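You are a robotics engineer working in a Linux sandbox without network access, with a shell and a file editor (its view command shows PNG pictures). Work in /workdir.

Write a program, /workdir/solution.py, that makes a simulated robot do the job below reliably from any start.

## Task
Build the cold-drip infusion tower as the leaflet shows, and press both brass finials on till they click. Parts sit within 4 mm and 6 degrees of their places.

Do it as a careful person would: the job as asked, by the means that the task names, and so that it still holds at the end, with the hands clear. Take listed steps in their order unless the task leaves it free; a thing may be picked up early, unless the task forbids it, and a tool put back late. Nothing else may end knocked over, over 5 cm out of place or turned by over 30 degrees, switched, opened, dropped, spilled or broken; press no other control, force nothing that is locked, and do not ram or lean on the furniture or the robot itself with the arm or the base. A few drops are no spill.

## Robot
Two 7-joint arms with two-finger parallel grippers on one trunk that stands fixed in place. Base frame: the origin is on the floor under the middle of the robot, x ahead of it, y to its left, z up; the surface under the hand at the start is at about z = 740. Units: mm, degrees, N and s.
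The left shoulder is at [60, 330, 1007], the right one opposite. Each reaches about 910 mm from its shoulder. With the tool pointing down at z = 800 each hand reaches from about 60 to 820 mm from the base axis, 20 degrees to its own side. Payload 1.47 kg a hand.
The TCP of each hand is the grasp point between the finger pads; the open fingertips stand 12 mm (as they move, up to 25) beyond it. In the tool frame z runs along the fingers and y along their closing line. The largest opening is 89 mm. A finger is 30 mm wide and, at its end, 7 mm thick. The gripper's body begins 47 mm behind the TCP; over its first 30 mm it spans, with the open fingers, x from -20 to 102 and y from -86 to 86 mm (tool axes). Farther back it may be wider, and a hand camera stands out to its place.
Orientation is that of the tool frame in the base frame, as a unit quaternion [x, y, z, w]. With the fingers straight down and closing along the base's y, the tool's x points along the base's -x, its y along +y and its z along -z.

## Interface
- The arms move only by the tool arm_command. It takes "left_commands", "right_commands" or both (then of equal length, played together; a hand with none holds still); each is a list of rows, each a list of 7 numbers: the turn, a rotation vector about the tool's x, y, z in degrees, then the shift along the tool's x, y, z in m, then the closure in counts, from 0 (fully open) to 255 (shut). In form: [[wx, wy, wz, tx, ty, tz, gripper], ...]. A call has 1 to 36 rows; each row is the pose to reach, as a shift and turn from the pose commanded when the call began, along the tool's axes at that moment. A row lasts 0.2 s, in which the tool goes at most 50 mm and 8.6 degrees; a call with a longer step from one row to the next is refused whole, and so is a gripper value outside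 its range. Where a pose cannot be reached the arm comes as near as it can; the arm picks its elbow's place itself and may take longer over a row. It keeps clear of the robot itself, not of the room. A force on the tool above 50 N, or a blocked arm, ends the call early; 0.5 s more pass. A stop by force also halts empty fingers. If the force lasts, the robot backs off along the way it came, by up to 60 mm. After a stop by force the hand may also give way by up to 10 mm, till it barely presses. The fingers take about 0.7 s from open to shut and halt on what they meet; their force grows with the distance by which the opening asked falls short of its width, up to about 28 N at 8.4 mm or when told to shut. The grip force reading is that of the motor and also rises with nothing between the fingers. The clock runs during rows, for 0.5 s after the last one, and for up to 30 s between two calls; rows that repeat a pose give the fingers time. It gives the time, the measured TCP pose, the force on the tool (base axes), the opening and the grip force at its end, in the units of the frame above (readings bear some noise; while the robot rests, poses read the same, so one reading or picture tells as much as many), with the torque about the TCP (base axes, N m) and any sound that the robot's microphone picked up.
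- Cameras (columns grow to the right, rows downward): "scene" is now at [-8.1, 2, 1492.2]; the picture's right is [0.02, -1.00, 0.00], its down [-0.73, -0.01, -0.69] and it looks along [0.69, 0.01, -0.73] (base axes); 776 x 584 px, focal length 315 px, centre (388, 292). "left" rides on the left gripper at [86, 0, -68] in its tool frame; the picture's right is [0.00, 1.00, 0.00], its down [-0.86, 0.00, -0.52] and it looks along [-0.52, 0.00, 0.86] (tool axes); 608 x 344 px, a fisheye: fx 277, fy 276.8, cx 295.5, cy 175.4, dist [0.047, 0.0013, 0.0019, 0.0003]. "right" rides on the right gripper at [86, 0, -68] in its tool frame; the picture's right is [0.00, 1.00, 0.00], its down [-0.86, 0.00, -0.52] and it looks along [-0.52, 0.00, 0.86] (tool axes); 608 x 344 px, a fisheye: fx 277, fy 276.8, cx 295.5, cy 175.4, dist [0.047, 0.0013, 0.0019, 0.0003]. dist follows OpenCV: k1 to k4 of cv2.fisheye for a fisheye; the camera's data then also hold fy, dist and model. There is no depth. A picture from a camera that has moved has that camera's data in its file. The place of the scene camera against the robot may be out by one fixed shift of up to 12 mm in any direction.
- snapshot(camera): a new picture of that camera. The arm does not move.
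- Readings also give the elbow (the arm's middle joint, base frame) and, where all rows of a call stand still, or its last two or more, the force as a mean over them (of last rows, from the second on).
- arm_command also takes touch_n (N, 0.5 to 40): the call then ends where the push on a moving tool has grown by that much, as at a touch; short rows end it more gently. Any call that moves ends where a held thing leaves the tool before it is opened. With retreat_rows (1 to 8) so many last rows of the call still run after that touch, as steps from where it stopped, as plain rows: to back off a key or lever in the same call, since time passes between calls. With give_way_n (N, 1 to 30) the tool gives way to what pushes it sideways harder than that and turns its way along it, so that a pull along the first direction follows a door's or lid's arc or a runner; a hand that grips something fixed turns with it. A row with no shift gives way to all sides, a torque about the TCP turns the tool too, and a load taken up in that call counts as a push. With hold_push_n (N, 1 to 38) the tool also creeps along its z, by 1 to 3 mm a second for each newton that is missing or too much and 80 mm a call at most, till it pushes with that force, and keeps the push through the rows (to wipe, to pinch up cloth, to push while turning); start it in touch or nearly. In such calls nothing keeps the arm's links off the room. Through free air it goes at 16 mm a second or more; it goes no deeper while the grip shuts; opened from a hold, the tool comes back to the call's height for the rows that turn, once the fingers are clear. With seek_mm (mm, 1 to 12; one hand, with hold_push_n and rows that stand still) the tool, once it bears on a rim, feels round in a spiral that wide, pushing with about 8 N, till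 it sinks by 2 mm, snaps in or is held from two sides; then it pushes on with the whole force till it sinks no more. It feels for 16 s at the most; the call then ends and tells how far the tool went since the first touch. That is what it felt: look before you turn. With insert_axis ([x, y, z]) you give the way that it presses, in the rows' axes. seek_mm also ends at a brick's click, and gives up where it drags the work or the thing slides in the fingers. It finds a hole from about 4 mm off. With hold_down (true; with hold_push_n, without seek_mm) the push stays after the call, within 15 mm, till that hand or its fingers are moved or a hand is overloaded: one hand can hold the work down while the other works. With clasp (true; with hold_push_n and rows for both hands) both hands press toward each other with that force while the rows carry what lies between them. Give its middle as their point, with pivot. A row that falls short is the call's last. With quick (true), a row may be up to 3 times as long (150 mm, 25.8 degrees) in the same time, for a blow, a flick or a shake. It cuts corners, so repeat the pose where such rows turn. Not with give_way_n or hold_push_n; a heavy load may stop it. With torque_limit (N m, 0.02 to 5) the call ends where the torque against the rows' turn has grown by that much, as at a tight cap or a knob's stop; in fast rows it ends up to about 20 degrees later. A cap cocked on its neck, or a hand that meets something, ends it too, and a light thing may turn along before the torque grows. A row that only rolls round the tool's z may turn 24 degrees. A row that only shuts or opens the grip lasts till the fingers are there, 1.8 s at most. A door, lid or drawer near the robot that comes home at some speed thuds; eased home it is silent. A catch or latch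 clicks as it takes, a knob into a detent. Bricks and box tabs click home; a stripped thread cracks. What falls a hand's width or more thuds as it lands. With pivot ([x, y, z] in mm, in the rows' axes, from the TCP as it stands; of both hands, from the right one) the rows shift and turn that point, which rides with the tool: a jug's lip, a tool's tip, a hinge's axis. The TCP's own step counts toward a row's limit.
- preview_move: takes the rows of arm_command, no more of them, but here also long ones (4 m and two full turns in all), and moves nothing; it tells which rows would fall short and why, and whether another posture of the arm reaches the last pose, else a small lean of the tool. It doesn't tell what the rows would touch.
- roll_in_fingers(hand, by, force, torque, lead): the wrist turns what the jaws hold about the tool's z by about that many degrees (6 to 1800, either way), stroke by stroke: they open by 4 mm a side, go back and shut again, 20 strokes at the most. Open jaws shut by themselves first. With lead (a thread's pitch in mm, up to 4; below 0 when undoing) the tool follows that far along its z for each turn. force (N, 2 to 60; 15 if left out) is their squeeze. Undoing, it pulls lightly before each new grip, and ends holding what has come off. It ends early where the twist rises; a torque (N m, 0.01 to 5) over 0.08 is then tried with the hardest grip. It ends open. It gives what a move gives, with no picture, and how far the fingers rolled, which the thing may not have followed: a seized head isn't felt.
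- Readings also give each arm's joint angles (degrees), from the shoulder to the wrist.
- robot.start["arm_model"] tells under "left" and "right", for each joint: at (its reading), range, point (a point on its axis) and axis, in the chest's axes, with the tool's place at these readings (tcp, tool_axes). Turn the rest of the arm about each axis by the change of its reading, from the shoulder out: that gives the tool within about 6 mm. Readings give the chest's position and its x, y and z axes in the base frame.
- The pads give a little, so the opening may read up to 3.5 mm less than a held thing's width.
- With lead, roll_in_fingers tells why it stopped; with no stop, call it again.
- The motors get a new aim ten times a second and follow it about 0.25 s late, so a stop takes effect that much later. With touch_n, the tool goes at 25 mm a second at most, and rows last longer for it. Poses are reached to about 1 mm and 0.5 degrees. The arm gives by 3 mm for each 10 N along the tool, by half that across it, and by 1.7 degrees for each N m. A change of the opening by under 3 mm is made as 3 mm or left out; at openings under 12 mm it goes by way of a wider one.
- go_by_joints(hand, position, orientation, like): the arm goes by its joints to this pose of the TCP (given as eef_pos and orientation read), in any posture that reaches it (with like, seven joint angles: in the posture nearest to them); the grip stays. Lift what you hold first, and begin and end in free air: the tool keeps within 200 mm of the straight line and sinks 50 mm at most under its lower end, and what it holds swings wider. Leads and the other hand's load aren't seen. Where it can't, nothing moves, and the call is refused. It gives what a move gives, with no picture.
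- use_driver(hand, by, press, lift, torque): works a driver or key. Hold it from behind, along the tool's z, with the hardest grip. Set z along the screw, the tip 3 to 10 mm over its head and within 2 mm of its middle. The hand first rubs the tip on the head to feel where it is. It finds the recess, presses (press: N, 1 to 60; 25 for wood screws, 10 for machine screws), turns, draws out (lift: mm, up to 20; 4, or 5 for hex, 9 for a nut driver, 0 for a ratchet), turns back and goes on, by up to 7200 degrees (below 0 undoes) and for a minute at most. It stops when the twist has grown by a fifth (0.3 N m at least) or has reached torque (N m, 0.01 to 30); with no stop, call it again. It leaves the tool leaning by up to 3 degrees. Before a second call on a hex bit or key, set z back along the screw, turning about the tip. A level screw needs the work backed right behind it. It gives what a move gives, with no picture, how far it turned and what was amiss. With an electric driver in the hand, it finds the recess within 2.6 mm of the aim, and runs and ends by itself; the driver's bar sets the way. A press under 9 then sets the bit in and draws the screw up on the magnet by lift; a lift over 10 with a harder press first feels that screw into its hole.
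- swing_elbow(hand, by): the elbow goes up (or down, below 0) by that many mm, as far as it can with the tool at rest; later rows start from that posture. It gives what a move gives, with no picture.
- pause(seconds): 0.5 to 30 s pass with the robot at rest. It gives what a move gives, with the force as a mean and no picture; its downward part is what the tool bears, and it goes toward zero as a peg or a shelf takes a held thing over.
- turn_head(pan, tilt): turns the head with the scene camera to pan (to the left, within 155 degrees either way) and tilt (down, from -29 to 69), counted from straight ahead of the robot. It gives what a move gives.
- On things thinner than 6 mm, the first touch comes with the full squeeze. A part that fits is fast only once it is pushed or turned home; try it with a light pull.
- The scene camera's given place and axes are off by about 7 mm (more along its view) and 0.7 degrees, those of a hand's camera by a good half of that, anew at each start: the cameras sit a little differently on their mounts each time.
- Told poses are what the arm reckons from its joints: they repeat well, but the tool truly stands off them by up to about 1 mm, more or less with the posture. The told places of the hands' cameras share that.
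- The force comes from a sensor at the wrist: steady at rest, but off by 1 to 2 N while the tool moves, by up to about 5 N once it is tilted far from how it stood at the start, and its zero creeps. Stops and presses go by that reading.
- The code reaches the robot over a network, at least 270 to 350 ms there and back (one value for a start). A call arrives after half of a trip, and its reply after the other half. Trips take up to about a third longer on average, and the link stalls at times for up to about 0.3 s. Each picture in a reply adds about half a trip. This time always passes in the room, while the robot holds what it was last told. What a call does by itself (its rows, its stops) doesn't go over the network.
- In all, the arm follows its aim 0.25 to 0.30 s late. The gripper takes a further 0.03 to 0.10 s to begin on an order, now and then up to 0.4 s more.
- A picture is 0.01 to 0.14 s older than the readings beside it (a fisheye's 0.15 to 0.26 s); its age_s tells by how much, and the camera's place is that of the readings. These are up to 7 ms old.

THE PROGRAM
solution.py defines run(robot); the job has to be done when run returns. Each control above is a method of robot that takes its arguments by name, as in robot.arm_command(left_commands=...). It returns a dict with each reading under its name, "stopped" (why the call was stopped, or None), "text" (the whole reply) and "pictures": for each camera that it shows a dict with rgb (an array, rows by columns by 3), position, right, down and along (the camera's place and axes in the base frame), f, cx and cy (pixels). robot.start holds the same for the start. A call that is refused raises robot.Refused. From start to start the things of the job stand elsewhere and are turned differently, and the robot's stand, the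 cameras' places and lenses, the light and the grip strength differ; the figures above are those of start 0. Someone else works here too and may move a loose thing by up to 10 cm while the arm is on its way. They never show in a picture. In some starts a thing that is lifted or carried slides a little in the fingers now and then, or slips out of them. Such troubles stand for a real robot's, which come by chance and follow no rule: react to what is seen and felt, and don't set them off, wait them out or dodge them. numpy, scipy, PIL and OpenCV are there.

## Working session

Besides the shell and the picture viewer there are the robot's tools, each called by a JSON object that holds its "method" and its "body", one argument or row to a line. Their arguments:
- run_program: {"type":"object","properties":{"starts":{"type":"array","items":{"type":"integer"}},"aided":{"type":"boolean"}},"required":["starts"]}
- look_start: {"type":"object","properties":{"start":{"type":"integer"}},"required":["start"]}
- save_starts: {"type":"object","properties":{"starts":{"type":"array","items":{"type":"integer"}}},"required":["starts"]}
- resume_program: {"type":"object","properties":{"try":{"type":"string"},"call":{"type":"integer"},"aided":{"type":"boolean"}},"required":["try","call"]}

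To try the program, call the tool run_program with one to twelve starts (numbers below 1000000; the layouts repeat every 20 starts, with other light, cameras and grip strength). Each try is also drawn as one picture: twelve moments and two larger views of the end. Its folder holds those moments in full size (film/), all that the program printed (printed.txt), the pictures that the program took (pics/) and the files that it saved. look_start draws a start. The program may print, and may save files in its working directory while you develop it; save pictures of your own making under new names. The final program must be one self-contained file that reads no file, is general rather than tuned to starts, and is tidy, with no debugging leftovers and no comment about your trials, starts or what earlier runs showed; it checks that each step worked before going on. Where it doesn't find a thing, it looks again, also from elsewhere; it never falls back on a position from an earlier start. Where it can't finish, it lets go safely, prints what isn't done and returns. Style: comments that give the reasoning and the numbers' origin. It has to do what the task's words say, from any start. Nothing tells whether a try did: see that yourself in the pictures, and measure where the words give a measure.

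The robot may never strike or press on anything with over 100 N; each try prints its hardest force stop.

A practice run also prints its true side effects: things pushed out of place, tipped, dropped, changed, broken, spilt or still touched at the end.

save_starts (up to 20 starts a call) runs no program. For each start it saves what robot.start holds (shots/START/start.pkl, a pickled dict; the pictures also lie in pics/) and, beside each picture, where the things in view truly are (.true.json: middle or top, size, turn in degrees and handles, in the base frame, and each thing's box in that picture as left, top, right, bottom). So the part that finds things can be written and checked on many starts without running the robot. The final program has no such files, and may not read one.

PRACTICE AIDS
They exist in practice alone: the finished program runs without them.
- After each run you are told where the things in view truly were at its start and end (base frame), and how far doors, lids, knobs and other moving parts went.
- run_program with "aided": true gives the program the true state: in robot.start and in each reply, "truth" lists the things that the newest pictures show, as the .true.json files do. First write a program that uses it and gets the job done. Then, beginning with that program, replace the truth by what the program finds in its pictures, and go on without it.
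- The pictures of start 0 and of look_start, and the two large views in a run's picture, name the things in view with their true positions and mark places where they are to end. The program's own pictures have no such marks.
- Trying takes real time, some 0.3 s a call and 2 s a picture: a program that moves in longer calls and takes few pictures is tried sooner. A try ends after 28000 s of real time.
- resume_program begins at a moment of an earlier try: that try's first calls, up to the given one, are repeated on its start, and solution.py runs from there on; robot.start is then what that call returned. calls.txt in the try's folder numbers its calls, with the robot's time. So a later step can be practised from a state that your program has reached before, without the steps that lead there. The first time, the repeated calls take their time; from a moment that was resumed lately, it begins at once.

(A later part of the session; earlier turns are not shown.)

View /workdir/runs/002_start1/pics/000_scene.png

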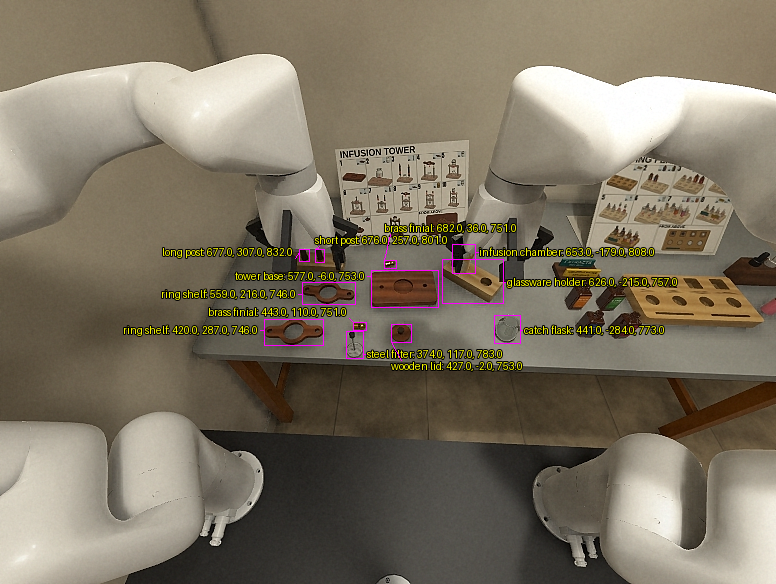

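```bash
cd /workdir; cat > tools_truth.py <<'E'
import json,glob
def things(s):
    out=[]
    for c in ('scene','left','right'):
        for t in json.load(open(f'shots/{s}/pics/000_{c}.true.json'))['things']:
            if not any(o['name']==t['name'] and o['centre']==t['centre'] for o in out): out.append(t)
    return sorted(out,key=lambda t:t['name'])
if __name__=='__main__':
    import pickle
    for s in range(20):
        d=pickle.load(open(f'shots/{s}/start.pkl','rb'))
        print('---',s,d['left_eef_pos'],d['right_eef_pos'],d['head pan, tilt'],d['chest position'])
        for t in things(s): print('  ',t['name'],[int(x) for x in t['centre']],[int(x) for x in t['size']],t['yaw'],t['tilt'],t['foot_top_z'])
E
python3 tools_truth.py
```

```text
--- 0 [396.8, 237.1, 1043.6] [446.5, -122.9, 994.7] [1.2, 46.5] [-0.0, 0.0, 1006.9]
   brass finial [406, -27, 751] [23, 22, 33] -162.0 89 [740.0, 762.0]
   brass finial [559, 135, 751] [23, 22, 33] 170.0 89 [740.0, 762.0]
   catch flask [453, -246, 773] [56, 56, 66] -146.0 0 [740.0, 806.0]
   drip reservoir [706, -7, 784] [61, 61, 89] -15.0 0 [740.0, 829.0]
   glassware holder [684, -276, 757] [170, 75, 34] -91.0 0 [740.0, 774.0]
   infusion chamber [685, -231, 808] [61, 61, 96] -91.0 0 [760.0, 856.0]
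   long post [679, 235, 832] [22, 22, 165] -83.0 0 [750.0, 915.0]
   long post [684, 186, 832] [22, 22, 165] -83.0 0 [750.0, 915.0]
   post holder [687, 161, 753] [200, 60, 26] -83.0 0 [740.0, 766.0]
   ring shelf [425, 235, 746] [159, 76, 12] -80.0 0 [740.0, 752.0]
   ring shelf [568, 363, 746] [159, 76, 12] -77.0 0 [740.0, 752.0]
   short post [690, 136, 801] [22, 22, 95] -83.0 0 [754.0, 849.0]
   short post [696, 86, 801] [22, 22, 95] -83.0 0 [754.0, 849.0]
   steel filter [581, -188, 783] [44, 44, 86] -160.0 0 [740.0, 826.0]
   tower base [564, -40, 753] [190, 120, 26] -88.0 0 [740.0, 766.0]
   wooden lid [560, -276, 753] [55, 55, 27] 81.0 0 [740.0, 767.0]
--- 1 [356.8, 160.7, 1093.9] [366.2, -140.4, 1084.2] [2.4, 51.1] [0.0, 0.0, 1007.1]
   brass finial [443, 110, 751] [23, 22, 33] 0.0 89 [740.0, 762.0]
   brass finial [682, 36, 751] [23, 22, 33] 19.0 89 [740.0, 762.0]
   catch flask [441, -284, 773] [56, 56, 66] 145.0 0 [740.0, 806.0]
   drip reservoir [778, -306, 785] [61, 61, 89] -159.0 0 [740.0, 829.0]
   glassware holder [626, -215, 757] [170, 75, 34] -128.0 0 [740.0, 774.0]
   infusion chamber [653, -179, 808] [61, 61, 96] -128.0 0 [760.0, 856.0]
   long post [678, 357, 832] [22, 22, 165] -91.0 0 [750.0, 915.0]
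   long post [677, 307, 832] [22, 22, 165] -91.0 0 [750.0, 915.0]
   ring shelf [420, 287, 746] [159, 76, 12] 93.0 0 [740.0, 752.0]
   ring shelf [559, 216, 746] [159, 76, 12] -96.0 0 [740.0, 752.0]
   short post [676, 257, 801] [22, 22, 95] -91.0 0 [754.0, 849.0]
   short post [675, 207, 801] [22, 22, 95] -91.0 0 [754.0, 849.0]
   steel filter [374, 117, 783] [44, 44, 86] -6.0 0 [740.0, 826.0]
   tower base [577, -6, 753] [190, 120, 26] -85.0 0 [740.0, 766.0]
   wooden lid [427, -2, 753] [55, 55, 27] -67.0 0 [740.0, 767.0]
--- 2 [434.7, 158.4, 1014.3] [421.9, -190.3, 1032.3] [6.3, 47.2] [-0.1, 0.1, 1007.0]
   brass finial [375, -303, 751] [23, 22, 33] 157.0 89 [740.0, 762.0]
   brass finial [390, 61, 751] [23, 22, 33] -39.0 89 [740.0, 762.0]
   catch flask [430, -226, 773] [56, 56, 66] 84.0 0 [740.0, 806.0]
   drip reservoir [728, -337, 784] [61, 61, 89] -14.0 0 [740.0, 829.0]
   glassware holder [618, -285, 757] [170, 75, 34] -90.0 0 [740.0, 774.0]
   infusion chamber [618, -240, 808] [61, 61, 96] -90.0 0 [760.0, 856.0]
   long post [629, 336, 832] [22, 22, 165] -98.0 0 [750.0, 915.0]
   long post [621, 287, 832] [22, 22, 165] -98.0 0 [750.0, 915.0]
   post holder [618, 262, 753] [200, 60, 26] -98.0 0 [740.0, 766.0]
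   ring shelf [359, 211, 746] [159, 76, 12] -89.0 0 [740.0, 752.0]
   ring shelf [518, 181, 746] [159, 76, 12] -90.0 0 [740.0, 752.0]
   short post [614, 237, 801] [22, 22, 95] -98.0 0 [754.0, 849.0]
   short post [607, 188, 801] [22, 22, 95] -98.0 0 [754.0, 849.0]
   steel filter [510, -259, 783] [44, 44, 86] 5.0 0 [740.0, 826.0]
   tower base [502, -28, 753] [190, 120, 26] 99.0 0 [740.0, 766.0]
   wooden lid [478, -350, 753] [55, 55, 27] 136.0 0 [740.0, 767.0]
--- 3 [388.6, 250.5, 1053.8] [458.1, -65.9, 997.3] [6.5, 49.6] [0.1, -0.1, 1007.0]
   anise extract bottle [458, -400, 784] [38, 38, 88] -96.0 0 [740.0, 828.0]
   brass finial [401, 102, 751] [23, 22, 33] -77.0 89 [740.0, 762.0]
   brass finial [395, -64, 751] [23, 22, 33] -10.0 89 [740.0, 762.0]
   catch flask [482, -119, 773] [56, 56, 66] 161.0 0 [740.0, 806.0]
   drip reservoir [855, -89, 784] [61, 61, 89] -127.0 0 [740.0, 829.0]
   glassware holder [611, -177, 757] [170, 75, 34] -86.0 0 [740.0, 774.0]
   infusion chamber [608, -133, 808] [61, 61, 96] -86.0 0 [760.0, 856.0]
   long post [688, 309, 832] [22, 22, 165] -98.0 0 [750.0, 915.0]
   long post [681, 259, 832] [22, 22, 165] -98.0 0 [750.0, 915.0]
   ring shelf [429, 329, 746] [159, 76, 12] -93.0 0 [740.0, 752.0]
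   ring shelf [621, 447, 746] [159, 76, 12] -55.0 0 [740.0, 752.0]
   short post [674, 210, 801] [22, 22, 95] -98.0 0 [754.0, 849.0]
   short post [666, 160, 801] [22, 22, 95] -98.0 0 [754.0, 849.0]
   steel filter [701, 66, 783] [44, 44, 86] 77.0 0 [740.0, 826.0]
   tower base [557, 48, 753] [190, 120, 26] 179.0 0 [740.0, 766.0]
   wooden lid [417, -221, 753] [55, 55, 27] 116.0 0 [740.0, 767.0]
--- 4 [387.1, 253.0, 1059.0] [450.3, -107.8, 1008.4] [-0.5, 51.6] [0.0, 0.0, 1007.1]
   brass finial [338, -31, 751] [23, 22, 33] 74.0 89 [740.0, 762.0]
   brass finial [400, -169, 751] [23, 22, 33] 179.0 89 [740.0, 762.0]
   catch flask [479, -258, 773] [56, 56, 66] 180.0 0 [740.0, 806.0]
   drip reservoir [812, -166, 784] [61, 61, 89] 35.0 0 [740.0, 829.0]
   glassware holder [614, -198, 757] [170, 75, 34] -90.0 0 [740.0, 774.0]
   infusion chamber [614, -153, 808] [61, 61, 96] -90.0 0 [760.0, 856.0]
   long post [641, 418, 832] [22, 22, 165] -96.0 0 [750.0, 915.0]
   long post [636, 368, 832] [22, 22, 165] -96.0 0 [750.0, 915.0]
   post holder [634, 343, 753] [200, 60, 26] -96.0 0 [740.0, 766.0]
   ring shelf [397, 242, 746] [159, 76, 12] -80.0 0 [740.0, 752.0]
   ring shelf [507, 300, 746] [159, 76, 12] -92.0 0 [740.0, 752.0]
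   short post [631, 318, 801] [22, 22, 95] -96.0 0 [754.0, 849.0]
   short post [626, 269, 801] [22, 22, 95] -96.0 0 [754.0, 849.0]
   steel filter [397, -282, 783] [44, 44, 86] 39.0 0 [740.0, 826.0]
   tower base [587, 76, 753] [190, 120, 26] -160.0 0 [740.0, 766.0]
   wooden lid [478, -125, 753] [55, 55, 27] -130.0 0 [740.0, 767.0]
--- 5 [448.4, 114.8, 987.7] [432.1, -274.1, 1060.4] [-4.5, 55.9] [-0.2, 0.1, 1007.0]
   brass finial [462, -191, 751] [23, 22, 33] 124.0 89 [740.0, 762.0]
   brass finial [588, -102, 751] [23, 22, 33] -28.0 89 [740.0, 762.0]
   catch flask [550, -435, 773] [56, 56, 66] -158.0 0 [740.0, 806.0]
   drip reservoir [342, -252, 784] [61, 61, 89] -107.0 0 [740.0, 829.0]
   glassware holder [564, -246, 757] [170, 75, 34] -77.0 0 [740.0, 774.0]
   infusion chamber [554, -203, 808] [61, 61, 96] -77.0 0 [760.0, 856.0]
   long post [554, 266, 832] [22, 22, 165] -101.0 0 [750.0, 915.0]
   long post [545, 217, 832] [22, 22, 165] -101.0 0 [750.0, 915.0]
   post holder [540, 192, 753] [200, 60, 26] -101.0 0 [740.0, 766.0]
   ring shelf [382, 268, 746] [159, 76, 12] 116.0 0 [740.0, 752.0]
   ring shelf [334, 10, 746] [159, 76, 12] 85.0 0 [740.0, 752.0]
   short post [536, 168, 801] [22, 22, 95] -101.0 0 [754.0, 849.0]
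   short post [527, 119, 801] [22, 22, 95] -101.0 0 [754.0, 849.0]
   steel filter [347, -139, 783] [44, 44, 86] -41.0 0 [740.0, 826.0]
   tower base [484, -26, 753] [190, 120, 26] -91.0 0 [740.0, 766.0]
   wooden lid [384, -371, 753] [55, 55, 27] -11.0 0 [740.0, 767.0]
--- 6 [386.5, 254.6, 1094.0] [387.1, -59.6, 1069.0] [1.6, 50.1] [-0.0, -0.0, 1007.1]
   brass finial [461, -99, 751] [23, 22, 33] 97.0 89 [740.0, 762.0]
   brass finial [608, -134, 751] [23, 22, 33] 46.0 89 [740.0, 762.0]
   catch flask [507, -182, 773] [56, 56, 66] 178.0 0 [740.0, 806.0]
   drip reservoir [769, 75, 784] [61, 61, 89] -50.0 0 [740.0, 829.0]
   infusion chamber [695, -197, 808] [61, 61, 96] -80.0 0 [760.0, 856.0]
   long post [748, 384, 832] [22, 22, 165] -90.0 0 [750.0, 915.0]
   long post [748, 334, 832] [22, 22, 165] -90.0 0 [750.0, 915.0]
   ring shelf [483, 368, 746] [159, 76, 12] 117.0 0 [740.0, 752.0]
   ring shelf [661, 276, 746] [159, 76, 12] 89.0 0 [740.0, 752.0]
   short post [748, 284, 801] [22, 22, 95] -90.0 0 [754.0, 849.0]
   short post [748, 234, 801] [22, 22, 95] -90.0 0 [754.0, 849.0]
   steel filter [538, 185, 783] [44, 44, 86] -160.0 0 [740.0, 826.0]
   tower base [594, 10, 753] [190, 120, 26] -92.0 0 [740.0, 766.0]
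   wooden lid [485, -307, 753] [55, 55, 27] 42.0 0 [740.0, 767.0]
--- 7 [429.0, 172.9, 1073.1] [404.4, -223.7, 1034.1] [-3.4, 48.8] [-0.1, -0.0, 1006.9]
   anise extract bottle [508, -550, 784] [38, 38, 88] -96.0 0 [740.0, 828.0]
   brass finial [686, -179, 751] [23, 22, 33] -100.0 89 [740.0, 762.0]
   brass finial [476, -134, 751] [23, 22, 33] -90.0 89 [740.0, 762.0]
   catch flask [533, -268, 773] [56, 56, 66] 159.0 0 [740.0, 806.0]
   drip reservoir [807, -402, 785] [61, 61, 89] -69.0 0 [740.0, 829.0]
   glassware holder [696, -343, 757] [170, 75, 34] -96.0 0 [740.0, 774.0]
   infusion chamber [701, -298, 808] [61, 61, 96] -96.0 0 [760.0, 856.0]
   long post [763, 233, 832] [22, 22, 165] -102.0 0 [750.0, 915.0]
   long post [753, 184, 832] [22, 22, 165] -102.0 0 [750.0, 915.0]
   ring shelf [549, 130, 746] [159, 76, 12] 95.0 0 [740.0, 752.0]
   ring shelf [573, 356, 746] [159, 76, 12] 70.0 0 [740.0, 752.0]
   short post [743, 135, 801] [22, 22, 95] -102.0 0 [754.0, 849.0]
   short post [733, 86, 801] [22, 22, 95] -102.0 0 [754.0, 849.0]
   steel filter [462, -11, 783] [44, 44, 86] 2.0 0 [740.0, 826.0]
   tower base [688, -40, 753] [190, 120, 26] -5.0 0 [740.0, 766.0]
   wooden lid [533, -374, 753] [55, 55, 27] 62.0 0 [740.0, 767.0]
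--- 8 [394.6, 242.0, 1082.1] [447.0, -119.5, 1034.0] [-3.0, 52.4] [0.0, 0.1, 1007.0]
   brass finial [358, -24, 751] [23, 22, 33] 81.0 89 [740.0, 762.0]
   brass finial [409, -128, 751] [23, 22, 33] -154.0 89 [740.0, 762.0]
   catch flask [494, -154, 773] [56, 56, 66] -4.0 0 [740.0, 806.0]
   drip reservoir [405, -222, 785] [61, 61, 89] 130.0 0 [740.0, 829.0]
   glassware holder [652, -271, 757] [170, 75, 34] -86.0 0 [740.0, 774.0]
   infusion chamber [650, -226, 808] [61, 61, 96] -86.0 0 [760.0, 856.0]
   long post [623, 287, 832] [22, 22, 165] -74.0 0 [750.0, 915.0]
   long post [637, 239, 832] [22, 22, 165] -74.0 0 [750.0, 915.0]
   post holder [644, 215, 753] [200, 60, 26] -74.0 0 [740.0, 766.0]
   ring shelf [385, 196, 746] [159, 76, 12] 96.0 0 [740.0, 752.0]
   ring shelf [515, 193, 746] [159, 76, 12] -85.0 0 [740.0, 752.0]
   short post [651, 191, 801] [22, 22, 95] -74.0 0 [754.0, 849.0]
   short post [666, 143, 801] [22, 22, 95] -74.0 0 [754.0, 849.0]
   steel filter [420, -417, 783] [44, 44, 86] 109.0 0 [740.0, 826.0]
   tower base [496, 31, 753] [190, 120, 26] 2.0 0 [740.0, 766.0]
   wooden lid [660, -1, 753] [55, 55, 27] 30.0 0 [740.0, 767.0]
--- 9 [385.8, 254.7, 1054.4] [596.4, -234.0, 994.1] [-1.3, 54.2] [0.0, 0.1, 1007.0]
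   brass finial [296, 2, 751] [23, 22, 33] -131.0 89 [740.0, 762.0]
   brass finial [288, -173, 751] [23, 22, 33] 51.0 89 [740.0, 762.0]
   catch flask [459, -444, 773] [56, 56, 66] -115.0 0 [740.0, 806.0]
   drip reservoir [708, -304, 784] [61, 61, 89] 27.0 0 [740.0, 829.0]
   glassware holder [592, -276, 757] [170, 75, 34] -100.0 0 [740.0, 774.0]
   infusion chamber [600, -232, 808] [61, 61, 96] -100.0 0 [760.0, 856.0]
   long post [601, 280, 832] [22, 22, 165] -96.0 0 [750.0, 915.0]
   long post [596, 230, 832] [22, 22, 165] -96.0 0 [750.0, 915.0]
   post holder [593, 205, 753] [200, 60, 26] -96.0 0 [740.0, 766.0]
   ring shelf [406, 205, 746] [159, 76, 12] -42.0 0 [740.0, 752.0]
   ring shelf [394, 402, 746] [159, 76, 12] 155.0 0 [740.0, 752.0]
   short post [591, 180, 801] [22, 22, 95] -96.0 0 [754.0, 849.0]
   short post [585, 130, 801] [22, 22, 95] -96.0 0 [754.0, 849.0]
   steel filter [383, -319, 783] [44, 44, 86] 91.0 0 [740.0, 826.0]
   tower base [487, -15, 753] [190, 120, 26] 147.0 0 [740.0, 766.0]
   wooden lid [460, -220, 753] [55, 55, 27] -18.0 0 [740.0, 767.0]
--- 10 [399.8, 354.0, 1052.1] [457.3, -71.2, 1046.5] [6.8, 56.3] [0.0, 0.1, 1007.1]
   brass finial [473, 200, 751] [23, 22, 33] -22.0 89 [740.0, 762.0]
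   brass finial [552, -2, 751] [23, 22, 33] -87.0 89 [740.0, 762.0]
   catch flask [299, 65, 773] [56, 56, 66] 85.0 0 [740.0, 806.0]
   drip reservoir [668, -264, 785] [61, 61, 89] 16.0 0 [740.0, 829.0]
   glassware holder [518, -185, 757] [170, 75, 34] -90.0 0 [740.0, 774.0]
   infusion chamber [518, -140, 808] [61, 61, 96] -90.0 0 [760.0, 856.0]
   long post [551, 360, 832] [22, 22, 165] -85.0 0 [750.0, 915.0]
   long post [556, 311, 832] [22, 22, 165] -85.0 0 [750.0, 915.0]
   post holder [558, 286, 753] [200, 60, 26] -85.0 0 [740.0, 766.0]
   ring shelf [267, 330, 746] [159, 76, 12] 115.0 0 [740.0, 752.0]
   ring shelf [434, 430, 746] [159, 76, 12] -111.0 0 [740.0, 752.0]
   short post [561, 261, 801] [22, 22, 95] -85.0 0 [754.0, 849.0]
   short post [565, 211, 801] [22, 22, 95] -85.0 0 [754.0, 849.0]
   steel filter [543, -347, 783] [44, 44, 86] -101.0 0 [740.0, 826.0]
   tower base [439, 17, 753] [190, 120, 26] -85.0 0 [740.0, 766.0]
   wooden lid [337, -214, 753] [55, 55, 27] -93.0 0 [740.0, 767.0]
--- 11 [402.5, 228.7, 1050.3] [375.2, -110.1, 1093.3] [4.6, 50.6] [0.1, 0.0, 1006.9]
   brass finial [509, -26, 751] [23, 22, 33] 61.0 89 [740.0, 762.0]
   brass finial [481, 240, 751] [23, 22, 33] -165.0 89 [740.0, 762.0]
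   catch flask [539, -148, 773] [56, 56, 66] 94.0 0 [740.0, 806.0]
   drip reservoir [676, -324, 784] [61, 61, 89] -67.0 0 [740.0, 829.0]
   glassware holder [661, -134, 757] [170, 75, 34] -94.0 0 [740.0, 774.0]
   infusion chamber [664, -89, 808] [61, 61, 96] -94.0 0 [760.0, 856.0]
   long post [704, 401, 832] [22, 22, 165] -84.0 0 [750.0, 915.0]
   long post [710, 351, 832] [22, 22, 165] -84.0 0 [750.0, 915.0]
   post holder [712, 326, 753] [200, 60, 26] -84.0 0 [740.0, 766.0]
   ring shelf [428, 369, 746] [159, 76, 12] -98.0 0 [740.0, 752.0]
   ring shelf [577, 306, 746] [159, 76, 12] -110.0 0 [740.0, 752.0]
   short post [715, 301, 801] [22, 22, 95] -84.0 0 [754.0, 849.0]
   short post [721, 251, 801] [22, 22, 95] -84.0 0 [754.0, 849.0]
   steel filter [381, 4, 783] [44, 44, 86] -82.0 0 [740.0, 826.0]
   tower base [535, 132, 753] [190, 120, 26] -177.0 0 [740.0, 766.0]
   wooden lid [396, -122, 753] [55, 55, 27] -136.0 0 [740.0, 767.0]
--- 12 [439.5, 142.8, 1015.1] [497.6, -277.1, 991.1] [-9.2, 59.5] [-0.1, -0.1, 1006.8]
   brass finial [360, -170, 751] [23, 22, 33] 143.0 89 [740.0, 762.0]
   brass finial [506, -30, 751] [23, 22, 33] -143.0 89 [740.0, 762.0]
   catch flask [261, 40, 773] [56, 56, 66] -137.0 0 [740.0, 806.0]
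   drip reservoir [277, -384, 785] [61, 61, 89] 107.0 0 [740.0, 829.0]
   glassware holder [486, -293, 757] [170, 75, 34] -84.0 0 [740.0, 774.0]
   infusion chamber [481, -249, 808] [61, 61, 96] -84.0 0 [760.0, 856.0]
   long post [534, 321, 832] [22, 22, 165] -101.0 0 [750.0, 915.0]
   long post [524, 272, 832] [22, 22, 165] -101.0 0 [750.0, 915.0]
   post holder [519, 248, 753] [200, 60, 26] -101.0 0 [740.0, 766.0]
   ring shelf [290, 192, 746] [159, 76, 12] -101.0 0 [740.0, 752.0]
   ring shelf [413, 187, 746] [159, 76, 12] -90.0 0 [740.0, 752.0]
   short post [514, 223, 801] [22, 22, 95] -101.0 0 [754.0, 849.0]
   short post [505, 174, 801] [22, 22, 95] -101.0 0 [754.0, 849.0]
   steel filter [273, -157, 783] [44, 44, 86] 11.0 0 [740.0, 826.0]
   tower base [403, -29, 753] [190, 120, 26] -88.0 0 [740.0, 766.0]
   wooden lid [297, -251, 753] [55, 55, 27] -109.0 0 [740.0, 767.0]
--- 13 [421.1, 295.2, 1052.8] [432.1, -166.1, 1040.9] [-10.0, 55.0] [-0.1, -0.1, 1007.0]
   anise extract bottle [508, -500, 784] [38, 38, 88] -96.0 0 [740.0, 828.0]
   brass finial [513, -106, 751] [23, 22, 33] -130.0 89 [740.0, 762.0]
   brass finial [713, -102, 751] [23, 22, 33] 59.0 89 [740.0, 762.0]
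   catch flask [477, -240, 773] [56, 56, 66] 53.0 0 [740.0, 806.0]
   drip reservoir [760, 14, 784] [61, 61, 89] 63.0 0 [740.0, 829.0]
   glassware holder [737, -265, 757] [170, 75, 34] -78.0 0 [740.0, 774.0]
   infusion chamber [728, -221, 808] [61, 61, 96] -78.0 0 [760.0, 856.0]
   long post [748, 381, 832] [22, 22, 165] -83.0 0 [750.0, 915.0]
   long post [754, 332, 832] [22, 22, 165] -83.0 0 [750.0, 915.0]
   ring shelf [474, 225, 746] [159, 76, 12] -112.0 0 [740.0, 752.0]
   ring shelf [625, 260, 746] [159, 76, 12] 70.0 0 [740.0, 752.0]
   short post [760, 282, 801] [22, 22, 95] -83.0 0 [754.0, 849.0]
   short post [766, 232, 801] [22, 22, 95] -83.0 0 [754.0, 849.0]
   steel filter [581, -140, 783] [44, 44, 86] -84.0 0 [740.0, 826.0]
   tower base [618, 10, 753] [190, 120, 26] -90.0 0 [740.0, 766.0]
   wooden lid [485, -347, 753] [55, 55, 27] 155.0 0 [740.0, 767.0]
--- 14 [469.8, 253.9, 1009.7] [424.2, -185.1, 1056.2] [-9.9, 43.8] [-0.1, 0.0, 1007.0]
   brass finial [406, -131, 751] [23, 22, 33] -108.0 89 [740.0, 762.0]
   brass finial [573, -251, 751] [23, 22, 33] 3.0 89 [740.0, 762.0]
   catch flask [484, -416, 773] [56, 56, 66] -110.0 0 [740.0, 806.0]
   drip reservoir [488, -175, 784] [61, 61, 89] -54.0 0 [740.0, 829.0]
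   glassware holder [694, -203, 757] [170, 75, 34] -106.0 0 [740.0, 774.0]
   infusion chamber [707, -159, 808] [61, 61, 96] -106.0 0 [760.0, 856.0]
   long post [691, 292, 832] [22, 22, 165] -91.0 0 [750.0, 915.0]
   long post [690, 242, 832] [22, 22, 165] -91.0 0 [750.0, 915.0]
   post holder [689, 217, 753] [200, 60, 26] -91.0 0 [740.0, 766.0]
   ring shelf [417, 250, 746] [159, 76, 12] -151.0 0 [740.0, 752.0]
   ring shelf [576, 264, 746] [159, 76, 12] -89.0 0 [740.0, 752.0]
   short post [689, 192, 801] [22, 22, 95] -91.0 0 [754.0, 849.0]
   short post [688, 142, 801] [22, 22, 95] -91.0 0 [754.0, 849.0]
   steel filter [604, -384, 783] [44, 44, 86] -73.0 0 [740.0, 826.0]
   tower base [528, 6, 753] [190, 120, 26] -74.0 0 [740.0, 766.0]
   wooden lid [402, -273, 753] [55, 55, 27] 115.0 0 [740.0, 767.0]
--- 15 [448.6, 111.7, 1037.3] [424.5, -183.9, 1071.5] [-5.5, 56.6] [0.0, 0.0, 1007.0]
   brass finial [393, -104, 751] [23, 22, 33] -172.0 89 [740.0, 762.0]
   brass finial [443, -191, 751] [23, 22, 33] -175.0 89 [740.0, 762.0]
   catch flask [392, -269, 773] [56, 56, 66] -119.0 0 [740.0, 806.0]
   drip reservoir [563, -482, 769] [61, 61, 89] -4.0 77 [723.0, 816.0]
   glassware holder [570, -329, 757] [170, 75, 34] -95.0 0 [740.0, 774.0]
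   infusion chamber [574, -284, 808] [61, 61, 96] -95.0 0 [760.0, 856.0]
   long post [582, 335, 832] [22, 22, 165] -89.0 0 [750.0, 915.0]
   long post [583, 285, 832] [22, 22, 165] -89.0 0 [750.0, 915.0]
   post holder [584, 260, 753] [200, 60, 26] -89.0 0 [740.0, 766.0]
   ring shelf [343, 150, 746] [159, 76, 12] -102.0 0 [740.0, 752.0]
   ring shelf [478, 188, 746] [159, 76, 12] -105.0 0 [740.0, 752.0]
   short post [584, 235, 801] [22, 22, 95] -89.0 0 [754.0, 849.0]
   short post [585, 185, 801] [22, 22, 95] -89.0 0 [754.0, 849.0]
   steel filter [323, -136, 783] [44, 44, 86] -120.0 0 [740.0, 826.0]
   tower base [582, -52, 753] [190, 120, 26] 86.0 0 [740.0, 766.0]
   wooden lid [347, -416, 753] [55, 55, 27] -115.0 0 [740.0, 767.0]
--- 16 [550.5, 325.2, 1018.4] [457.1, -70.6, 988.5] [-1.8, 56.7] [-0.0, -0.1, 1006.9]
   brass finial [406, 62, 751] [23, 22, 33] 11.0 89 [740.0, 762.0]
   brass finial [640, -120, 751] [23, 22, 33] -57.0 89 [740.0, 762.0]
   catch flask [369, -257, 773] [56, 56, 66] 147.0 0 [740.0, 806.0]
   drip reservoir [560, -97, 784] [61, 61, 89] 3.0 0 [740.0, 829.0]
   glassware holder [579, -323, 757] [170, 75, 34] -95.0 0 [740.0, 774.0]
   infusion chamber [583, -278, 808] [61, 61, 96] -95.0 0 [760.0, 856.0]
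   long post [598, 257, 832] [22, 22, 165] -95.0 0 [750.0, 915.0]
   long post [594, 208, 832] [22, 22, 165] -95.0 0 [750.0, 915.0]
   post holder [592, 183, 753] [200, 60, 26] -95.0 0 [740.0, 766.0]
   ring shelf [317, 209, 746] [159, 76, 12] -44.0 0 [740.0, 752.0]
   ring shelf [475, 343, 746] [159, 76, 12] -82.0 0 [740.0, 752.0]
   short post [590, 158, 801] [22, 22, 95] -95.0 0 [754.0, 849.0]
   short post [585, 108, 801] [22, 22, 95] -95.0 0 [754.0, 849.0]
   steel filter [568, -6, 783] [44, 44, 86] 100.0 0 [740.0, 826.0]
   tower base [373, -41, 753] [190, 120, 26] 178.0 0 [740.0, 766.0]
   wooden lid [428, -370, 753] [55, 55, 27] -52.0 0 [740.0, 767.0]
--- 17 [398.8, 233.8, 1093.5] [447.9, -115.9, 988.0] [-6.3, 49.1] [-0.0, -0.0, 1007.0]
   brass finial [445, 95, 751] [23, 22, 33] -38.0 89 [740.0, 762.0]
   brass finial [456, -309, 751] [23, 22, 33] 176.0 89 [740.0, 762.0]
   catch flask [527, -311, 773] [56, 56, 66] -135.0 0 [740.0, 806.0]
   drip reservoir [517, -68, 785] [61, 61, 89] -115.0 0 [740.0, 829.0]
   glassware holder [741, -322, 757] [170, 75, 34] -83.0 0 [740.0, 774.0]
   infusion chamber [735, -277, 808] [61, 61, 96] -83.0 0 [760.0, 856.0]
   long post [760, 251, 832] [22, 22, 165] -96.0 0 [750.0, 915.0]
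   long post [755, 201, 832] [22, 22, 165] -96.0 0 [750.0, 915.0]
   ring shelf [445, 207, 746] [159, 76, 12] -90.0 0 [740.0, 752.0]
   ring shelf [607, 168, 746] [159, 76, 12] 42.0 0 [740.0, 752.0]
   short post [750, 151, 801] [22, 22, 95] -96.0 0 [754.0, 849.0]
   short post [745, 102, 801] [22, 22, 95] -96.0 0 [754.0, 849.0]
   steel filter [458, 32, 783] [44, 44, 86] -51.0 0 [740.0, 826.0]
   tower base [688, -56, 753] [190, 120, 26] -56.0 0 [740.0, 766.0]
   wooden lid [558, -431, 753] [55, 55, 27] -72.0 0 [740.0, 767.0]
--- 18 [433.2, 163.2, 1000.2] [495.8, -357.6, 991.1] [-5.6, 51.4] [-0.1, 0.1, 1007.0]
   anise extract bottle [458, -550, 784] [38, 38, 88] -96.0 0 [740.0, 828.0]
   brass finial [478, -236, 751] [23, 22, 33] -33.0 89 [740.0, 762.0]
   brass finial [703, -146, 751] [23, 22, 33] 55.0 89 [740.0, 762.0]
   catch flask [440, -425, 773] [56, 56, 66] -13.0 0 [740.0, 806.0]
   drip reservoir [615, -412, 784] [61, 61, 89] 170.0 0 [740.0, 829.0]
   infusion chamber [685, -238, 808] [61, 61, 96] -92.0 0 [760.0, 856.0]
   long post [707, 305, 832] [22, 22, 165] -90.0 0 [750.0, 915.0]
   long post [707, 255, 832] [22, 22, 165] -90.0 0 [750.0, 915.0]
   peach concentrate bottle [548, -550, 784] [38, 38, 88] -87.0 0 [740.0, 828.0]
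   ring shelf [476, 113, 746] [159, 76, 12] -30.0 0 [740.0, 752.0]
   ring shelf [600, 320, 746] [159, 76, 12] 77.0 0 [740.0, 752.0]
   short post [708, 205, 801] [22, 22, 95] -90.0 0 [754.0, 849.0]
   short post [708, 155, 801] [22, 22, 95] -90.0 0 [754.0, 849.0]
   steel filter [708, 49, 783] [44, 44, 86] -75.0 0 [740.0, 826.0]
   tower base [562, -112, 753] [190, 120, 26] 175.0 0 [740.0, 766.0]
   wooden lid [566, -263, 753] [55, 55, 27] 119.0 0 [740.0, 767.0]
--- 19 [393.5, 244.2, 1053.7] [388.3, -51.4, 1075.5] [1.7, 53.6] [-0.0, 0.0, 1007.1]
   brass finial [544, 189, 751] [23, 22, 33] -70.0 89 [740.0, 762.0]
   brass finial [361, 26, 751] [23, 22, 33] -159.0 89 [740.0, 762.0]
   catch flask [348, -70, 773] [56, 56, 66] 73.0 0 [740.0, 806.0]
   drip reservoir [424, -193, 784] [61, 61, 89] -77.0 0 [740.0, 829.0]
   glassware holder [618, -185, 757] [170, 75, 34] -90.0 0 [740.0, 774.0]
   infusion chamber [618, -140, 808] [61, 61, 96] -90.0 0 [760.0, 856.0]
   long post [656, 360, 832] [22, 22, 165] -98.0 0 [750.0, 915.0]
   long post [649, 310, 832] [22, 22, 165] -98.0 0 [750.0, 915.0]
   post holder [646, 286, 753] [200, 60, 26] -98.0 0 [740.0, 766.0]
   ring shelf [370, 307, 746] [159, 76, 12] -88.0 0 [740.0, 752.0]
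   ring shelf [542, 359, 746] [159, 76, 12] 84.0 0 [740.0, 752.0]
   short post [643, 261, 801] [22, 22, 95] -98.0 0 [754.0, 849.0]
   short post [636, 211, 801] [22, 22, 95] -98.0 0 [754.0, 849.0]
   steel filter [516, -120, 783] [44, 44, 86] 168.0 0 [740.0, 826.0]
   tower base [518, 29, 753] [190, 120, 26] -37.0 0 [740.0, 766.0]
   wooden lid [527, -331, 753] [55, 55, 27] -51.0 0 [740.0, 767.0]
```

```bash
cd /workdir; mkdir -p v; python3 -c "
import pickle,cv2,numpy as np
ims=[]
for s in (1,6,15,19):
    d=pickle.load(open(f'shots/{s}/start.pkl','rb'))
    im=d['pictures']['scene']['rgb'][100:400,180:620]
    ims.append(cv2.resize(im,None,fx=2,fy=2,interpolation=cv2.INTER_CUBIC))
cv2.imwrite('v/a.png',np.vstack([np.hstack(ims[:2]),np.hstack(ims[2:])])[...,::-1])
"
```

```text
(no output)
```

View /workdir/v/a.png

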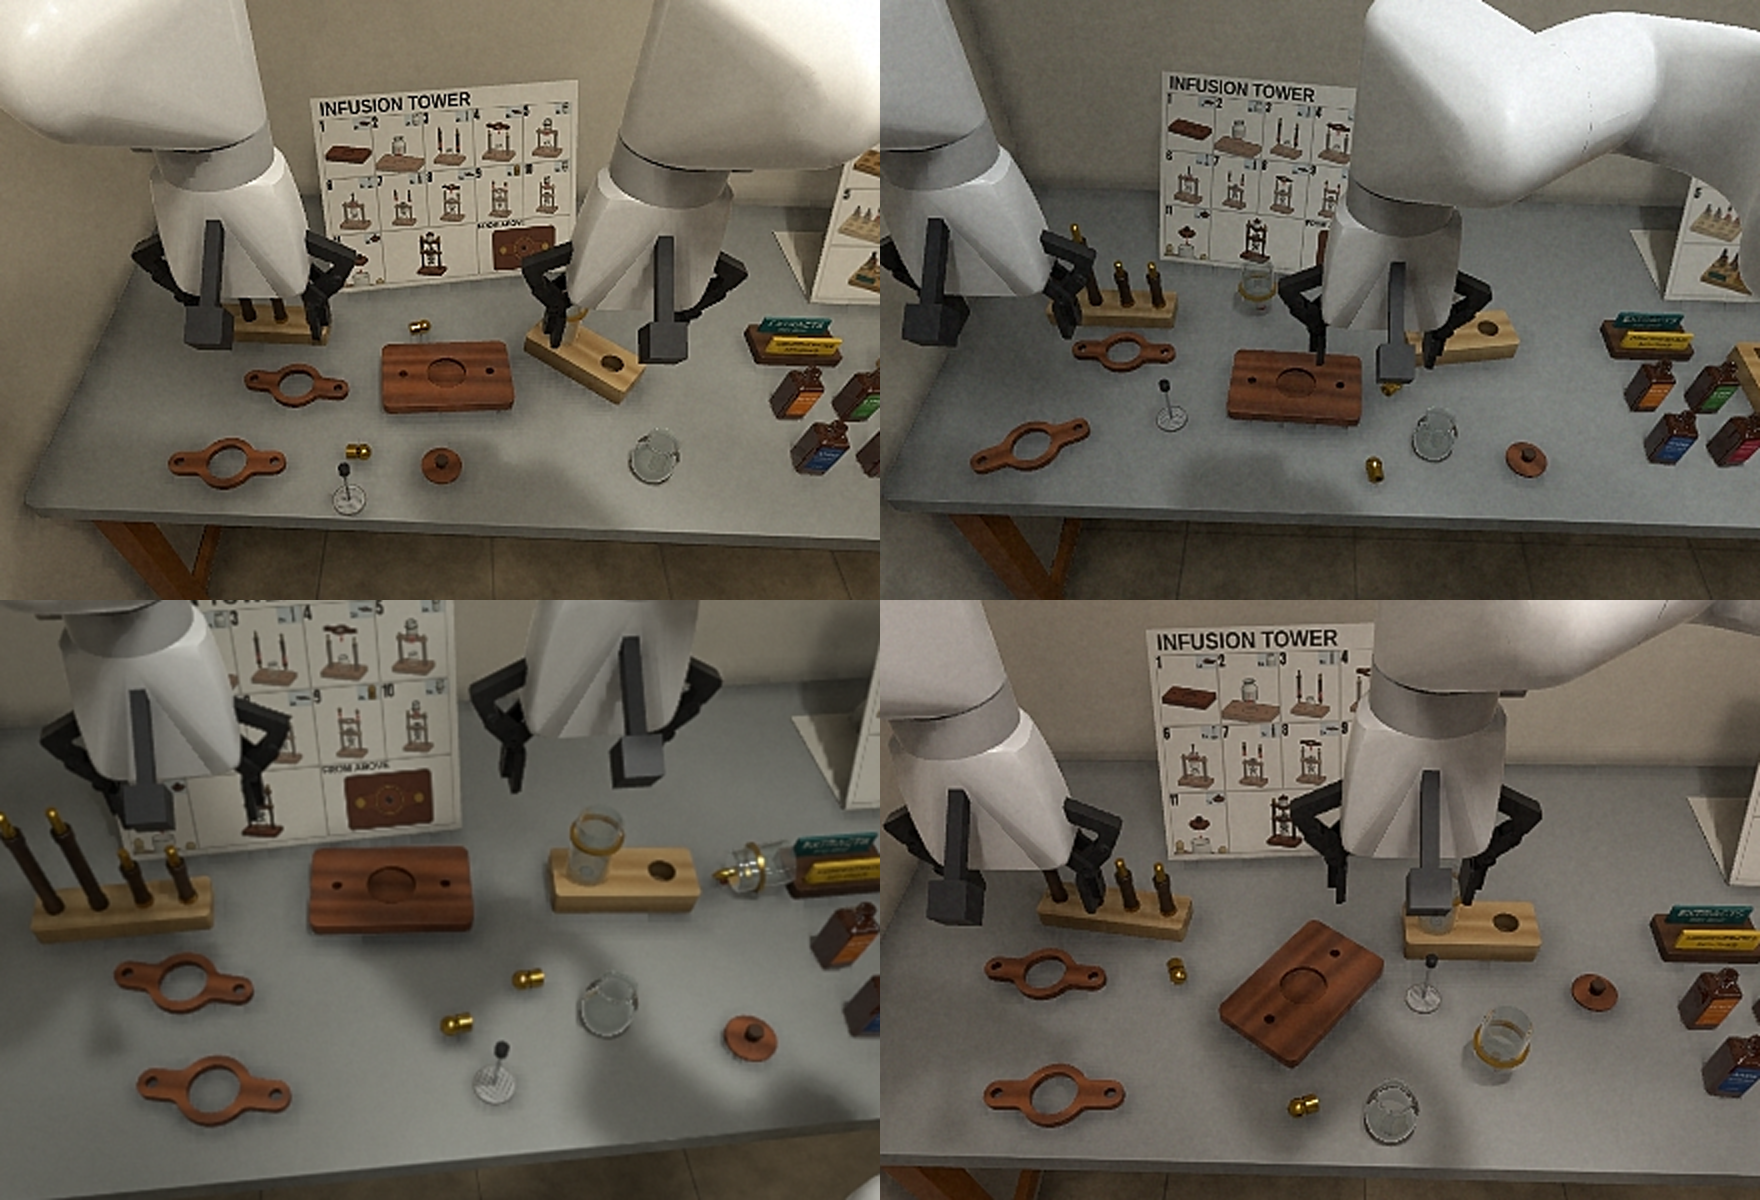

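```bash
cd /workdir; cat > lib0.py <<'E'
import numpy as np, cv2, pickle
from scipy.spatial.transform import Rotation as Rot
DOWN=np.diag([-1.,1,-1])
def Rz(a): return Rot.from_euler('z',a,degrees=True).as_matrix()
def Ry(a): return Rot.from_euler('y',a,degrees=True).as_matrix()
def Rx(a): return Rot.from_euler('x',a,degrees=True).as_matrix()
CAM=np.array([86.,0,-68]); ALONG=np.array([-0.5173,0,0.8558])
class B:
    def __init__(s,robot):
        s.r=robot; s.last=robot.start; s.grip={'left':0,'right':0}; s.n=0
    def pose(s,h):
        return np.array(s.last[h+'_eef_pos'],float),Rot.from_quat(s.last[h+'_orientation']).as_matrix()
    def rows(s,h,p,R,step=45,g=None,turn=8):
        p0,R0=s.pose(h); d=R0.T@(np.array(p,float)-p0); w=Rot.from_matrix(R0.T@R).as_rotvec(degrees=True)
        n=int(max(1,np.ceil(np.linalg.norm(d)/step),np.ceil(np.linalg.norm(w)/turn)))
        if g is not None: s.grip[h]=g
        return [[*(w*k/n),*(d*k/n/1000),s.grip[h]] for k in range(1,n+1)]
    def move(s,h,p,R=None,step=45,g=None,hold=0,**kw):
        if R is None: R=s.pose(h)[1]
        rows=s.rows(h,p,R,step,g)
        while len(rows)+hold>36:
            s.last=s.r.arm_command(**{h+'_commands':rows[:30]},**kw); rows=s.rows(h,p,R,step,g)
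        rows=rows+[rows[-1]]*hold
        s.last=s.r.arm_command(**{h+'_commands':rows},**kw)
        e=s.pose(h)[0]-p
        print(h,'->',np.round(p,1),'err',e.round(1),'ang',round(np.degrees(Rot.from_matrix(s.pose(h)[1].T@R).magnitude()),1),s.last['stopped'],s.last[h+'_force'],s.last[h+'_width'],list(s.last.get('pictures',{})))
        return s.last
    def look(s,h,tgt,dist,R,name):
        p=np.array(tgt,float)-R@(CAM+ALONG*dist)
        s.move(h,p,R,hold=2)
        return s.snap(h,name)
    def snap(s,c,name):
        r=s.r.snapshot(camera=c); s.last={**s.last,**r}
        pickle.dump({k:v for k,v in r.items()},open(f'{name}.pkl','wb'))
        return r
E
cat > ex1.py <<'E'
def run(robot):
    b=B(robot)
    b.move('right',[400,-400,1050],DOWN)
    b.move('left',[400,400,1050],DOWN)
    print(b.last['text'])
    r=b.snap('scene','s0'); print(r['text'])
    R=Ry(-35)@DOWN
    for i,(y,z) in enumerate([(0,900),(60,900),(-60,900),(60,830),(-60,830)]):
        b.look('left',[830,y+10,z],260 if i==0 else 190,R,f'l{i}')
E
cat lib0.py ex1.py > solution.py; python3 - <<'E'
import pickle,numpy as np
for s,uv in ((1,[(345,245),(467,237),(335,148),(469,140)]),):
    p=pickle.load(open(f'/workdir/shots/{s}/start.pkl','rb'))['pictures']['scene']
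    for u,v in uv:
        d=p['along']+p['right']*(u-p['cx'])/p['f']+p['down']*(v-p['cy'])/p['f']
        print(p['position']+d*(740-p['position'][2])/d[2], p['position']+d*(900-p['position'][0])/d[0])
E
```

```text
[789.81554394 187.58238529 740.        ] [900.         212.79036527 637.82794328]
[ 849.68256752 -240.85771338  740.        ] [ 900.         -255.11952593  696.57760378]
[1472.68267794  324.57721595  740.        ] [ 900.          200.9695614  1027.03828481]
[1582.76141654 -335.11622608  740.        ] [ 900.         -190.15317667 1058.61258683]
```

```bash
cd /workdir; cat > ex1.py <<'E'
def run(robot):
    b=B(robot)
    b.move('right',[400,-450,1050],DOWN)
    b.move('left',[400,400,1050],DOWN)
    print(b.last['text'])
    r=b.snap('scene','s0'); print(r['text'])
    R=Ry(-30)@DOWN
    b.look('left',[860,0,890],330,R,'l0')
    for i,(y,z) in enumerate([(100,930),(0,930),(-100,930),(-100,840),(0,840),(100,840)]):
        b.look('left',[860+(z-890)*.3-y*.14,y,z],200,R,f'l{i+1}')
E
cat lib0.py ex1.py > solution.py
```

```text
(no output)
```

{"method": "run_program", "body": {
  "starts": [1]
}}

```text
start 1: the program ran to its end; ended at 22 s after 17 calls; force stops 0; side effects: none; picture: runs/003_start1/film.png
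truly, at the start (base frame, mm): tower base middle [577.0, -6.0, 753.0], turned -85.0 degrees; long post middle [678.0, 357.0, 832.0], turned -91.0 degrees; short post middle [676.0, 257.0, 801.0], turned -91.0 degrees; ring shelf middle [420.0, 287.0, 746.0], turned 93.0 degrees; long post middle [677.0, 307.0, 832.0], turned -91.0 degrees; short post middle [675.0, 207.0, 801.0], turned -91.0 degrees; ring shelf middle [559.0, 216.0, 746.0], turned -96.0 degrees; infusion chamber middle [653.0, -179.0, 808.0], turned -128.0 degrees; steel filter middle [374.0, 117.0, 783.0], turned -6.0 degrees; drip reservoir middle [778.0, -306.0, 785.0], turned -159.0 degrees; wooden lid middle [427.0, -2.0, 753.0], turned -67.0 degrees; catch flask middle [441.0, -284.0, 773.0], turned 145.0 degrees; brass finial middle [443.0, 110.0, 751.0], turned 0.0 degrees; brass finial middle [682.0, 36.0, 751.0], turned 19.0 degrees; glassware holder middle [626.0, -215.0, 757.0], turned -128.0 degrees
truly, at the end (base frame, mm): tower base middle [577.0, -6.0, 753.0], turned -85.0 degrees; long post middle [678.0, 357.0, 832.0], turned -91.0 degrees; short post middle [676.0, 257.0, 801.0], turned -91.0 degrees; ring shelf middle [420.0, 287.0, 746.0], turned 93.0 degrees; long post middle [677.0, 307.0, 832.0], turned -91.0 degrees; short post middle [675.0, 207.0, 801.0], turned -91.0 degrees; ring shelf middle [559.0, 216.0, 746.0], turned -96.0 degrees; infusion chamber middle [653.0, -179.0, 808.0], turned -128.0 degrees; steel filter middle [374.0, 117.0, 783.0], turned -6.0 degrees; drip reservoir middle [778.0, -306.0, 785.0], turned -159.0 degrees; wooden lid middle [427.0, -2.0, 753.0], turned -67.0 degrees; catch flask middle [441.0, -284.0, 773.0], turned 145.0 degrees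; brass finial middle [443.0, 110.0, 751.0], turned 0.0 degrees; brass finial middle [682.0, 36.0, 751.0], turned 19.0 degrees; infusion tower leaflet middle [894.0, -3.0, 873.0], turned -79.0 degrees; post holder middle [677.0, 282.0, 753.0], turned -91.0 degrees
right -> [ 400 -450 1050] err [-0.6 -1.   0.2] ang 0.3 None [0.0, 0.5, 0.4] 88.7 []
left -> [ 400  400 1050] err [ -35.  -195.6   32.9] ang 0.9 stopped in row 3 (left hand): the arm was blocked (forearm on something outside); the commanded pose is now the measured one [0.0, 0.0, 0.1] 88.7 []
clock: 4.3
left_eef_pos: [365.0, 204.4, 1082.9]
left_orientation: [0.006, 1.0, 0.004, -0.002]
left_force: [0.0, 0.0, 0.1]
left_torque: [0.01, -0.01, 0.01]
left_width: 88.7
left_grip_force: 0.0
left_joint angles: [52.6, -31.3, -21.9, 124.2, -11.6, 85.7, -146.1]
left_elbow: [8.3, 429.9, 1283.0]
right_eef_pos: [399.5, -449.7, 1050.7]
right_orientation: [0.0, 1.0, 0.0, 0.001]
right_force: [0.1, 0.4, -0.1]
right_torque: [-0.06, 0.01, -0.01]
right_width: 88.7
right_grip_force: 0.0
right_joint angles: [51.7, -44.2, -50.1, 123.7, -32.4, 88.5, -168.1]
right_elbow: [-19.8, -495.9, 1240.0]
left joints allow a turn about the tool's z of: [100.0, -360.0]
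the left forearm leant on something, up to 49 N
chest position: [0.0, 0.1, 1007.1]
chest axes: [[1.0, 0.0, 0.0], [0.0, 1.0, 0.0], [0.0, 0.0, 1.0]]
head pan, tilt: [2.4, 51.1]
hardest press of base, trunk or arm so far: 47 N
stops so far: 1
stopped in row 3 (left hand): the arm was blocked (forearm on something outside); the commanded pose is now the measured one
taken
left -> [ 679.4    0.  1033.3] err [-0.3 -0.8  0.4] ang 0.2 None [0.3, 0.4, 0.4] 88.7 []
left -> [ 791.3  100.  1010.6] err [ 0.2  0.9 -0.4] ang 0.1 None [0.2, 0.5, 0.5] 88.7 []
left -> [ 805.3    0.  1010.6] err [-4.6 23.1 -0.8] ang 0.1 None [0.2, 0.5, 0.3] 88.7 []
left -> [ 819.3 -100.  1010.6] err [-18.6 121.   -0.2] ang 0.1 None [0.5, 0.8, 0.5] 88.7 []
left -> [ 792.3 -100.   920.6] err [  6.4 114.3  83.6] ang 0.1 None [0.1, 0.5, 0.1] 88.7 []
left -> [778.3   0.  920.6] err [ 0.2 -0.6  0.4] ang 0.5 None [0.0, 0.5, 0.3] 88.7 []
left -> [764.3 100.  920.6] err [ 0.2 -0.4 -0. ] ang 0.2 None [0.0, 0.3, 0.3] 88.7 []
```

```bash
cd /workdir; ls -R runs/003_start1; cat runs/003_start1/calls.txt
```

```text
runs/003_start1:
calls.txt
film
film.png
l0.pkl
l1.pkl
l2.pkl
l3.pkl
l4.pkl
l5.pkl
l6.pkl
pics
printed.txt
s0.pkl
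solution.py

runs/003_start1/film:
00_0s.png
01_0s.png
02_5s.png
03_5s.png
04_10s.png
05_10s.png
06_16s.png
07_16s.png
08_21s.png
09_21s.png
10_22s.png
11_22s.png

runs/003_start1/pics:
000_left.json
000_left.png
000_right.json
000_right.png
000_scene.json
000_scene.png
003_scene.json
003_scene.png
005_left.json
005_left.png
008_left.json
008_left.png
010_left.json
010_left.png
012_left.json
012_left.png
015_left.json
015_left.png
017_left.json
017_left.png
019_left.json
019_left.png
1 2.1 s arm_command
2 4.3 s arm_command
3 4.7 s snapshot
4 8.0 s arm_command
5 8.3 s snapshot
6 10.5 s arm_command
7 10.9 s snapshot
8 12.7 s arm_command
9 13.1 s snapshot
10 14.4 s arm_command
11 14.8 s snapshot
12 16.2 s arm_command
13 16.5 s snapshot
14 18.7 s arm_command
15 19.1 s snapshot
16 21.1 s arm_command
17 21.4 s snapshot
```

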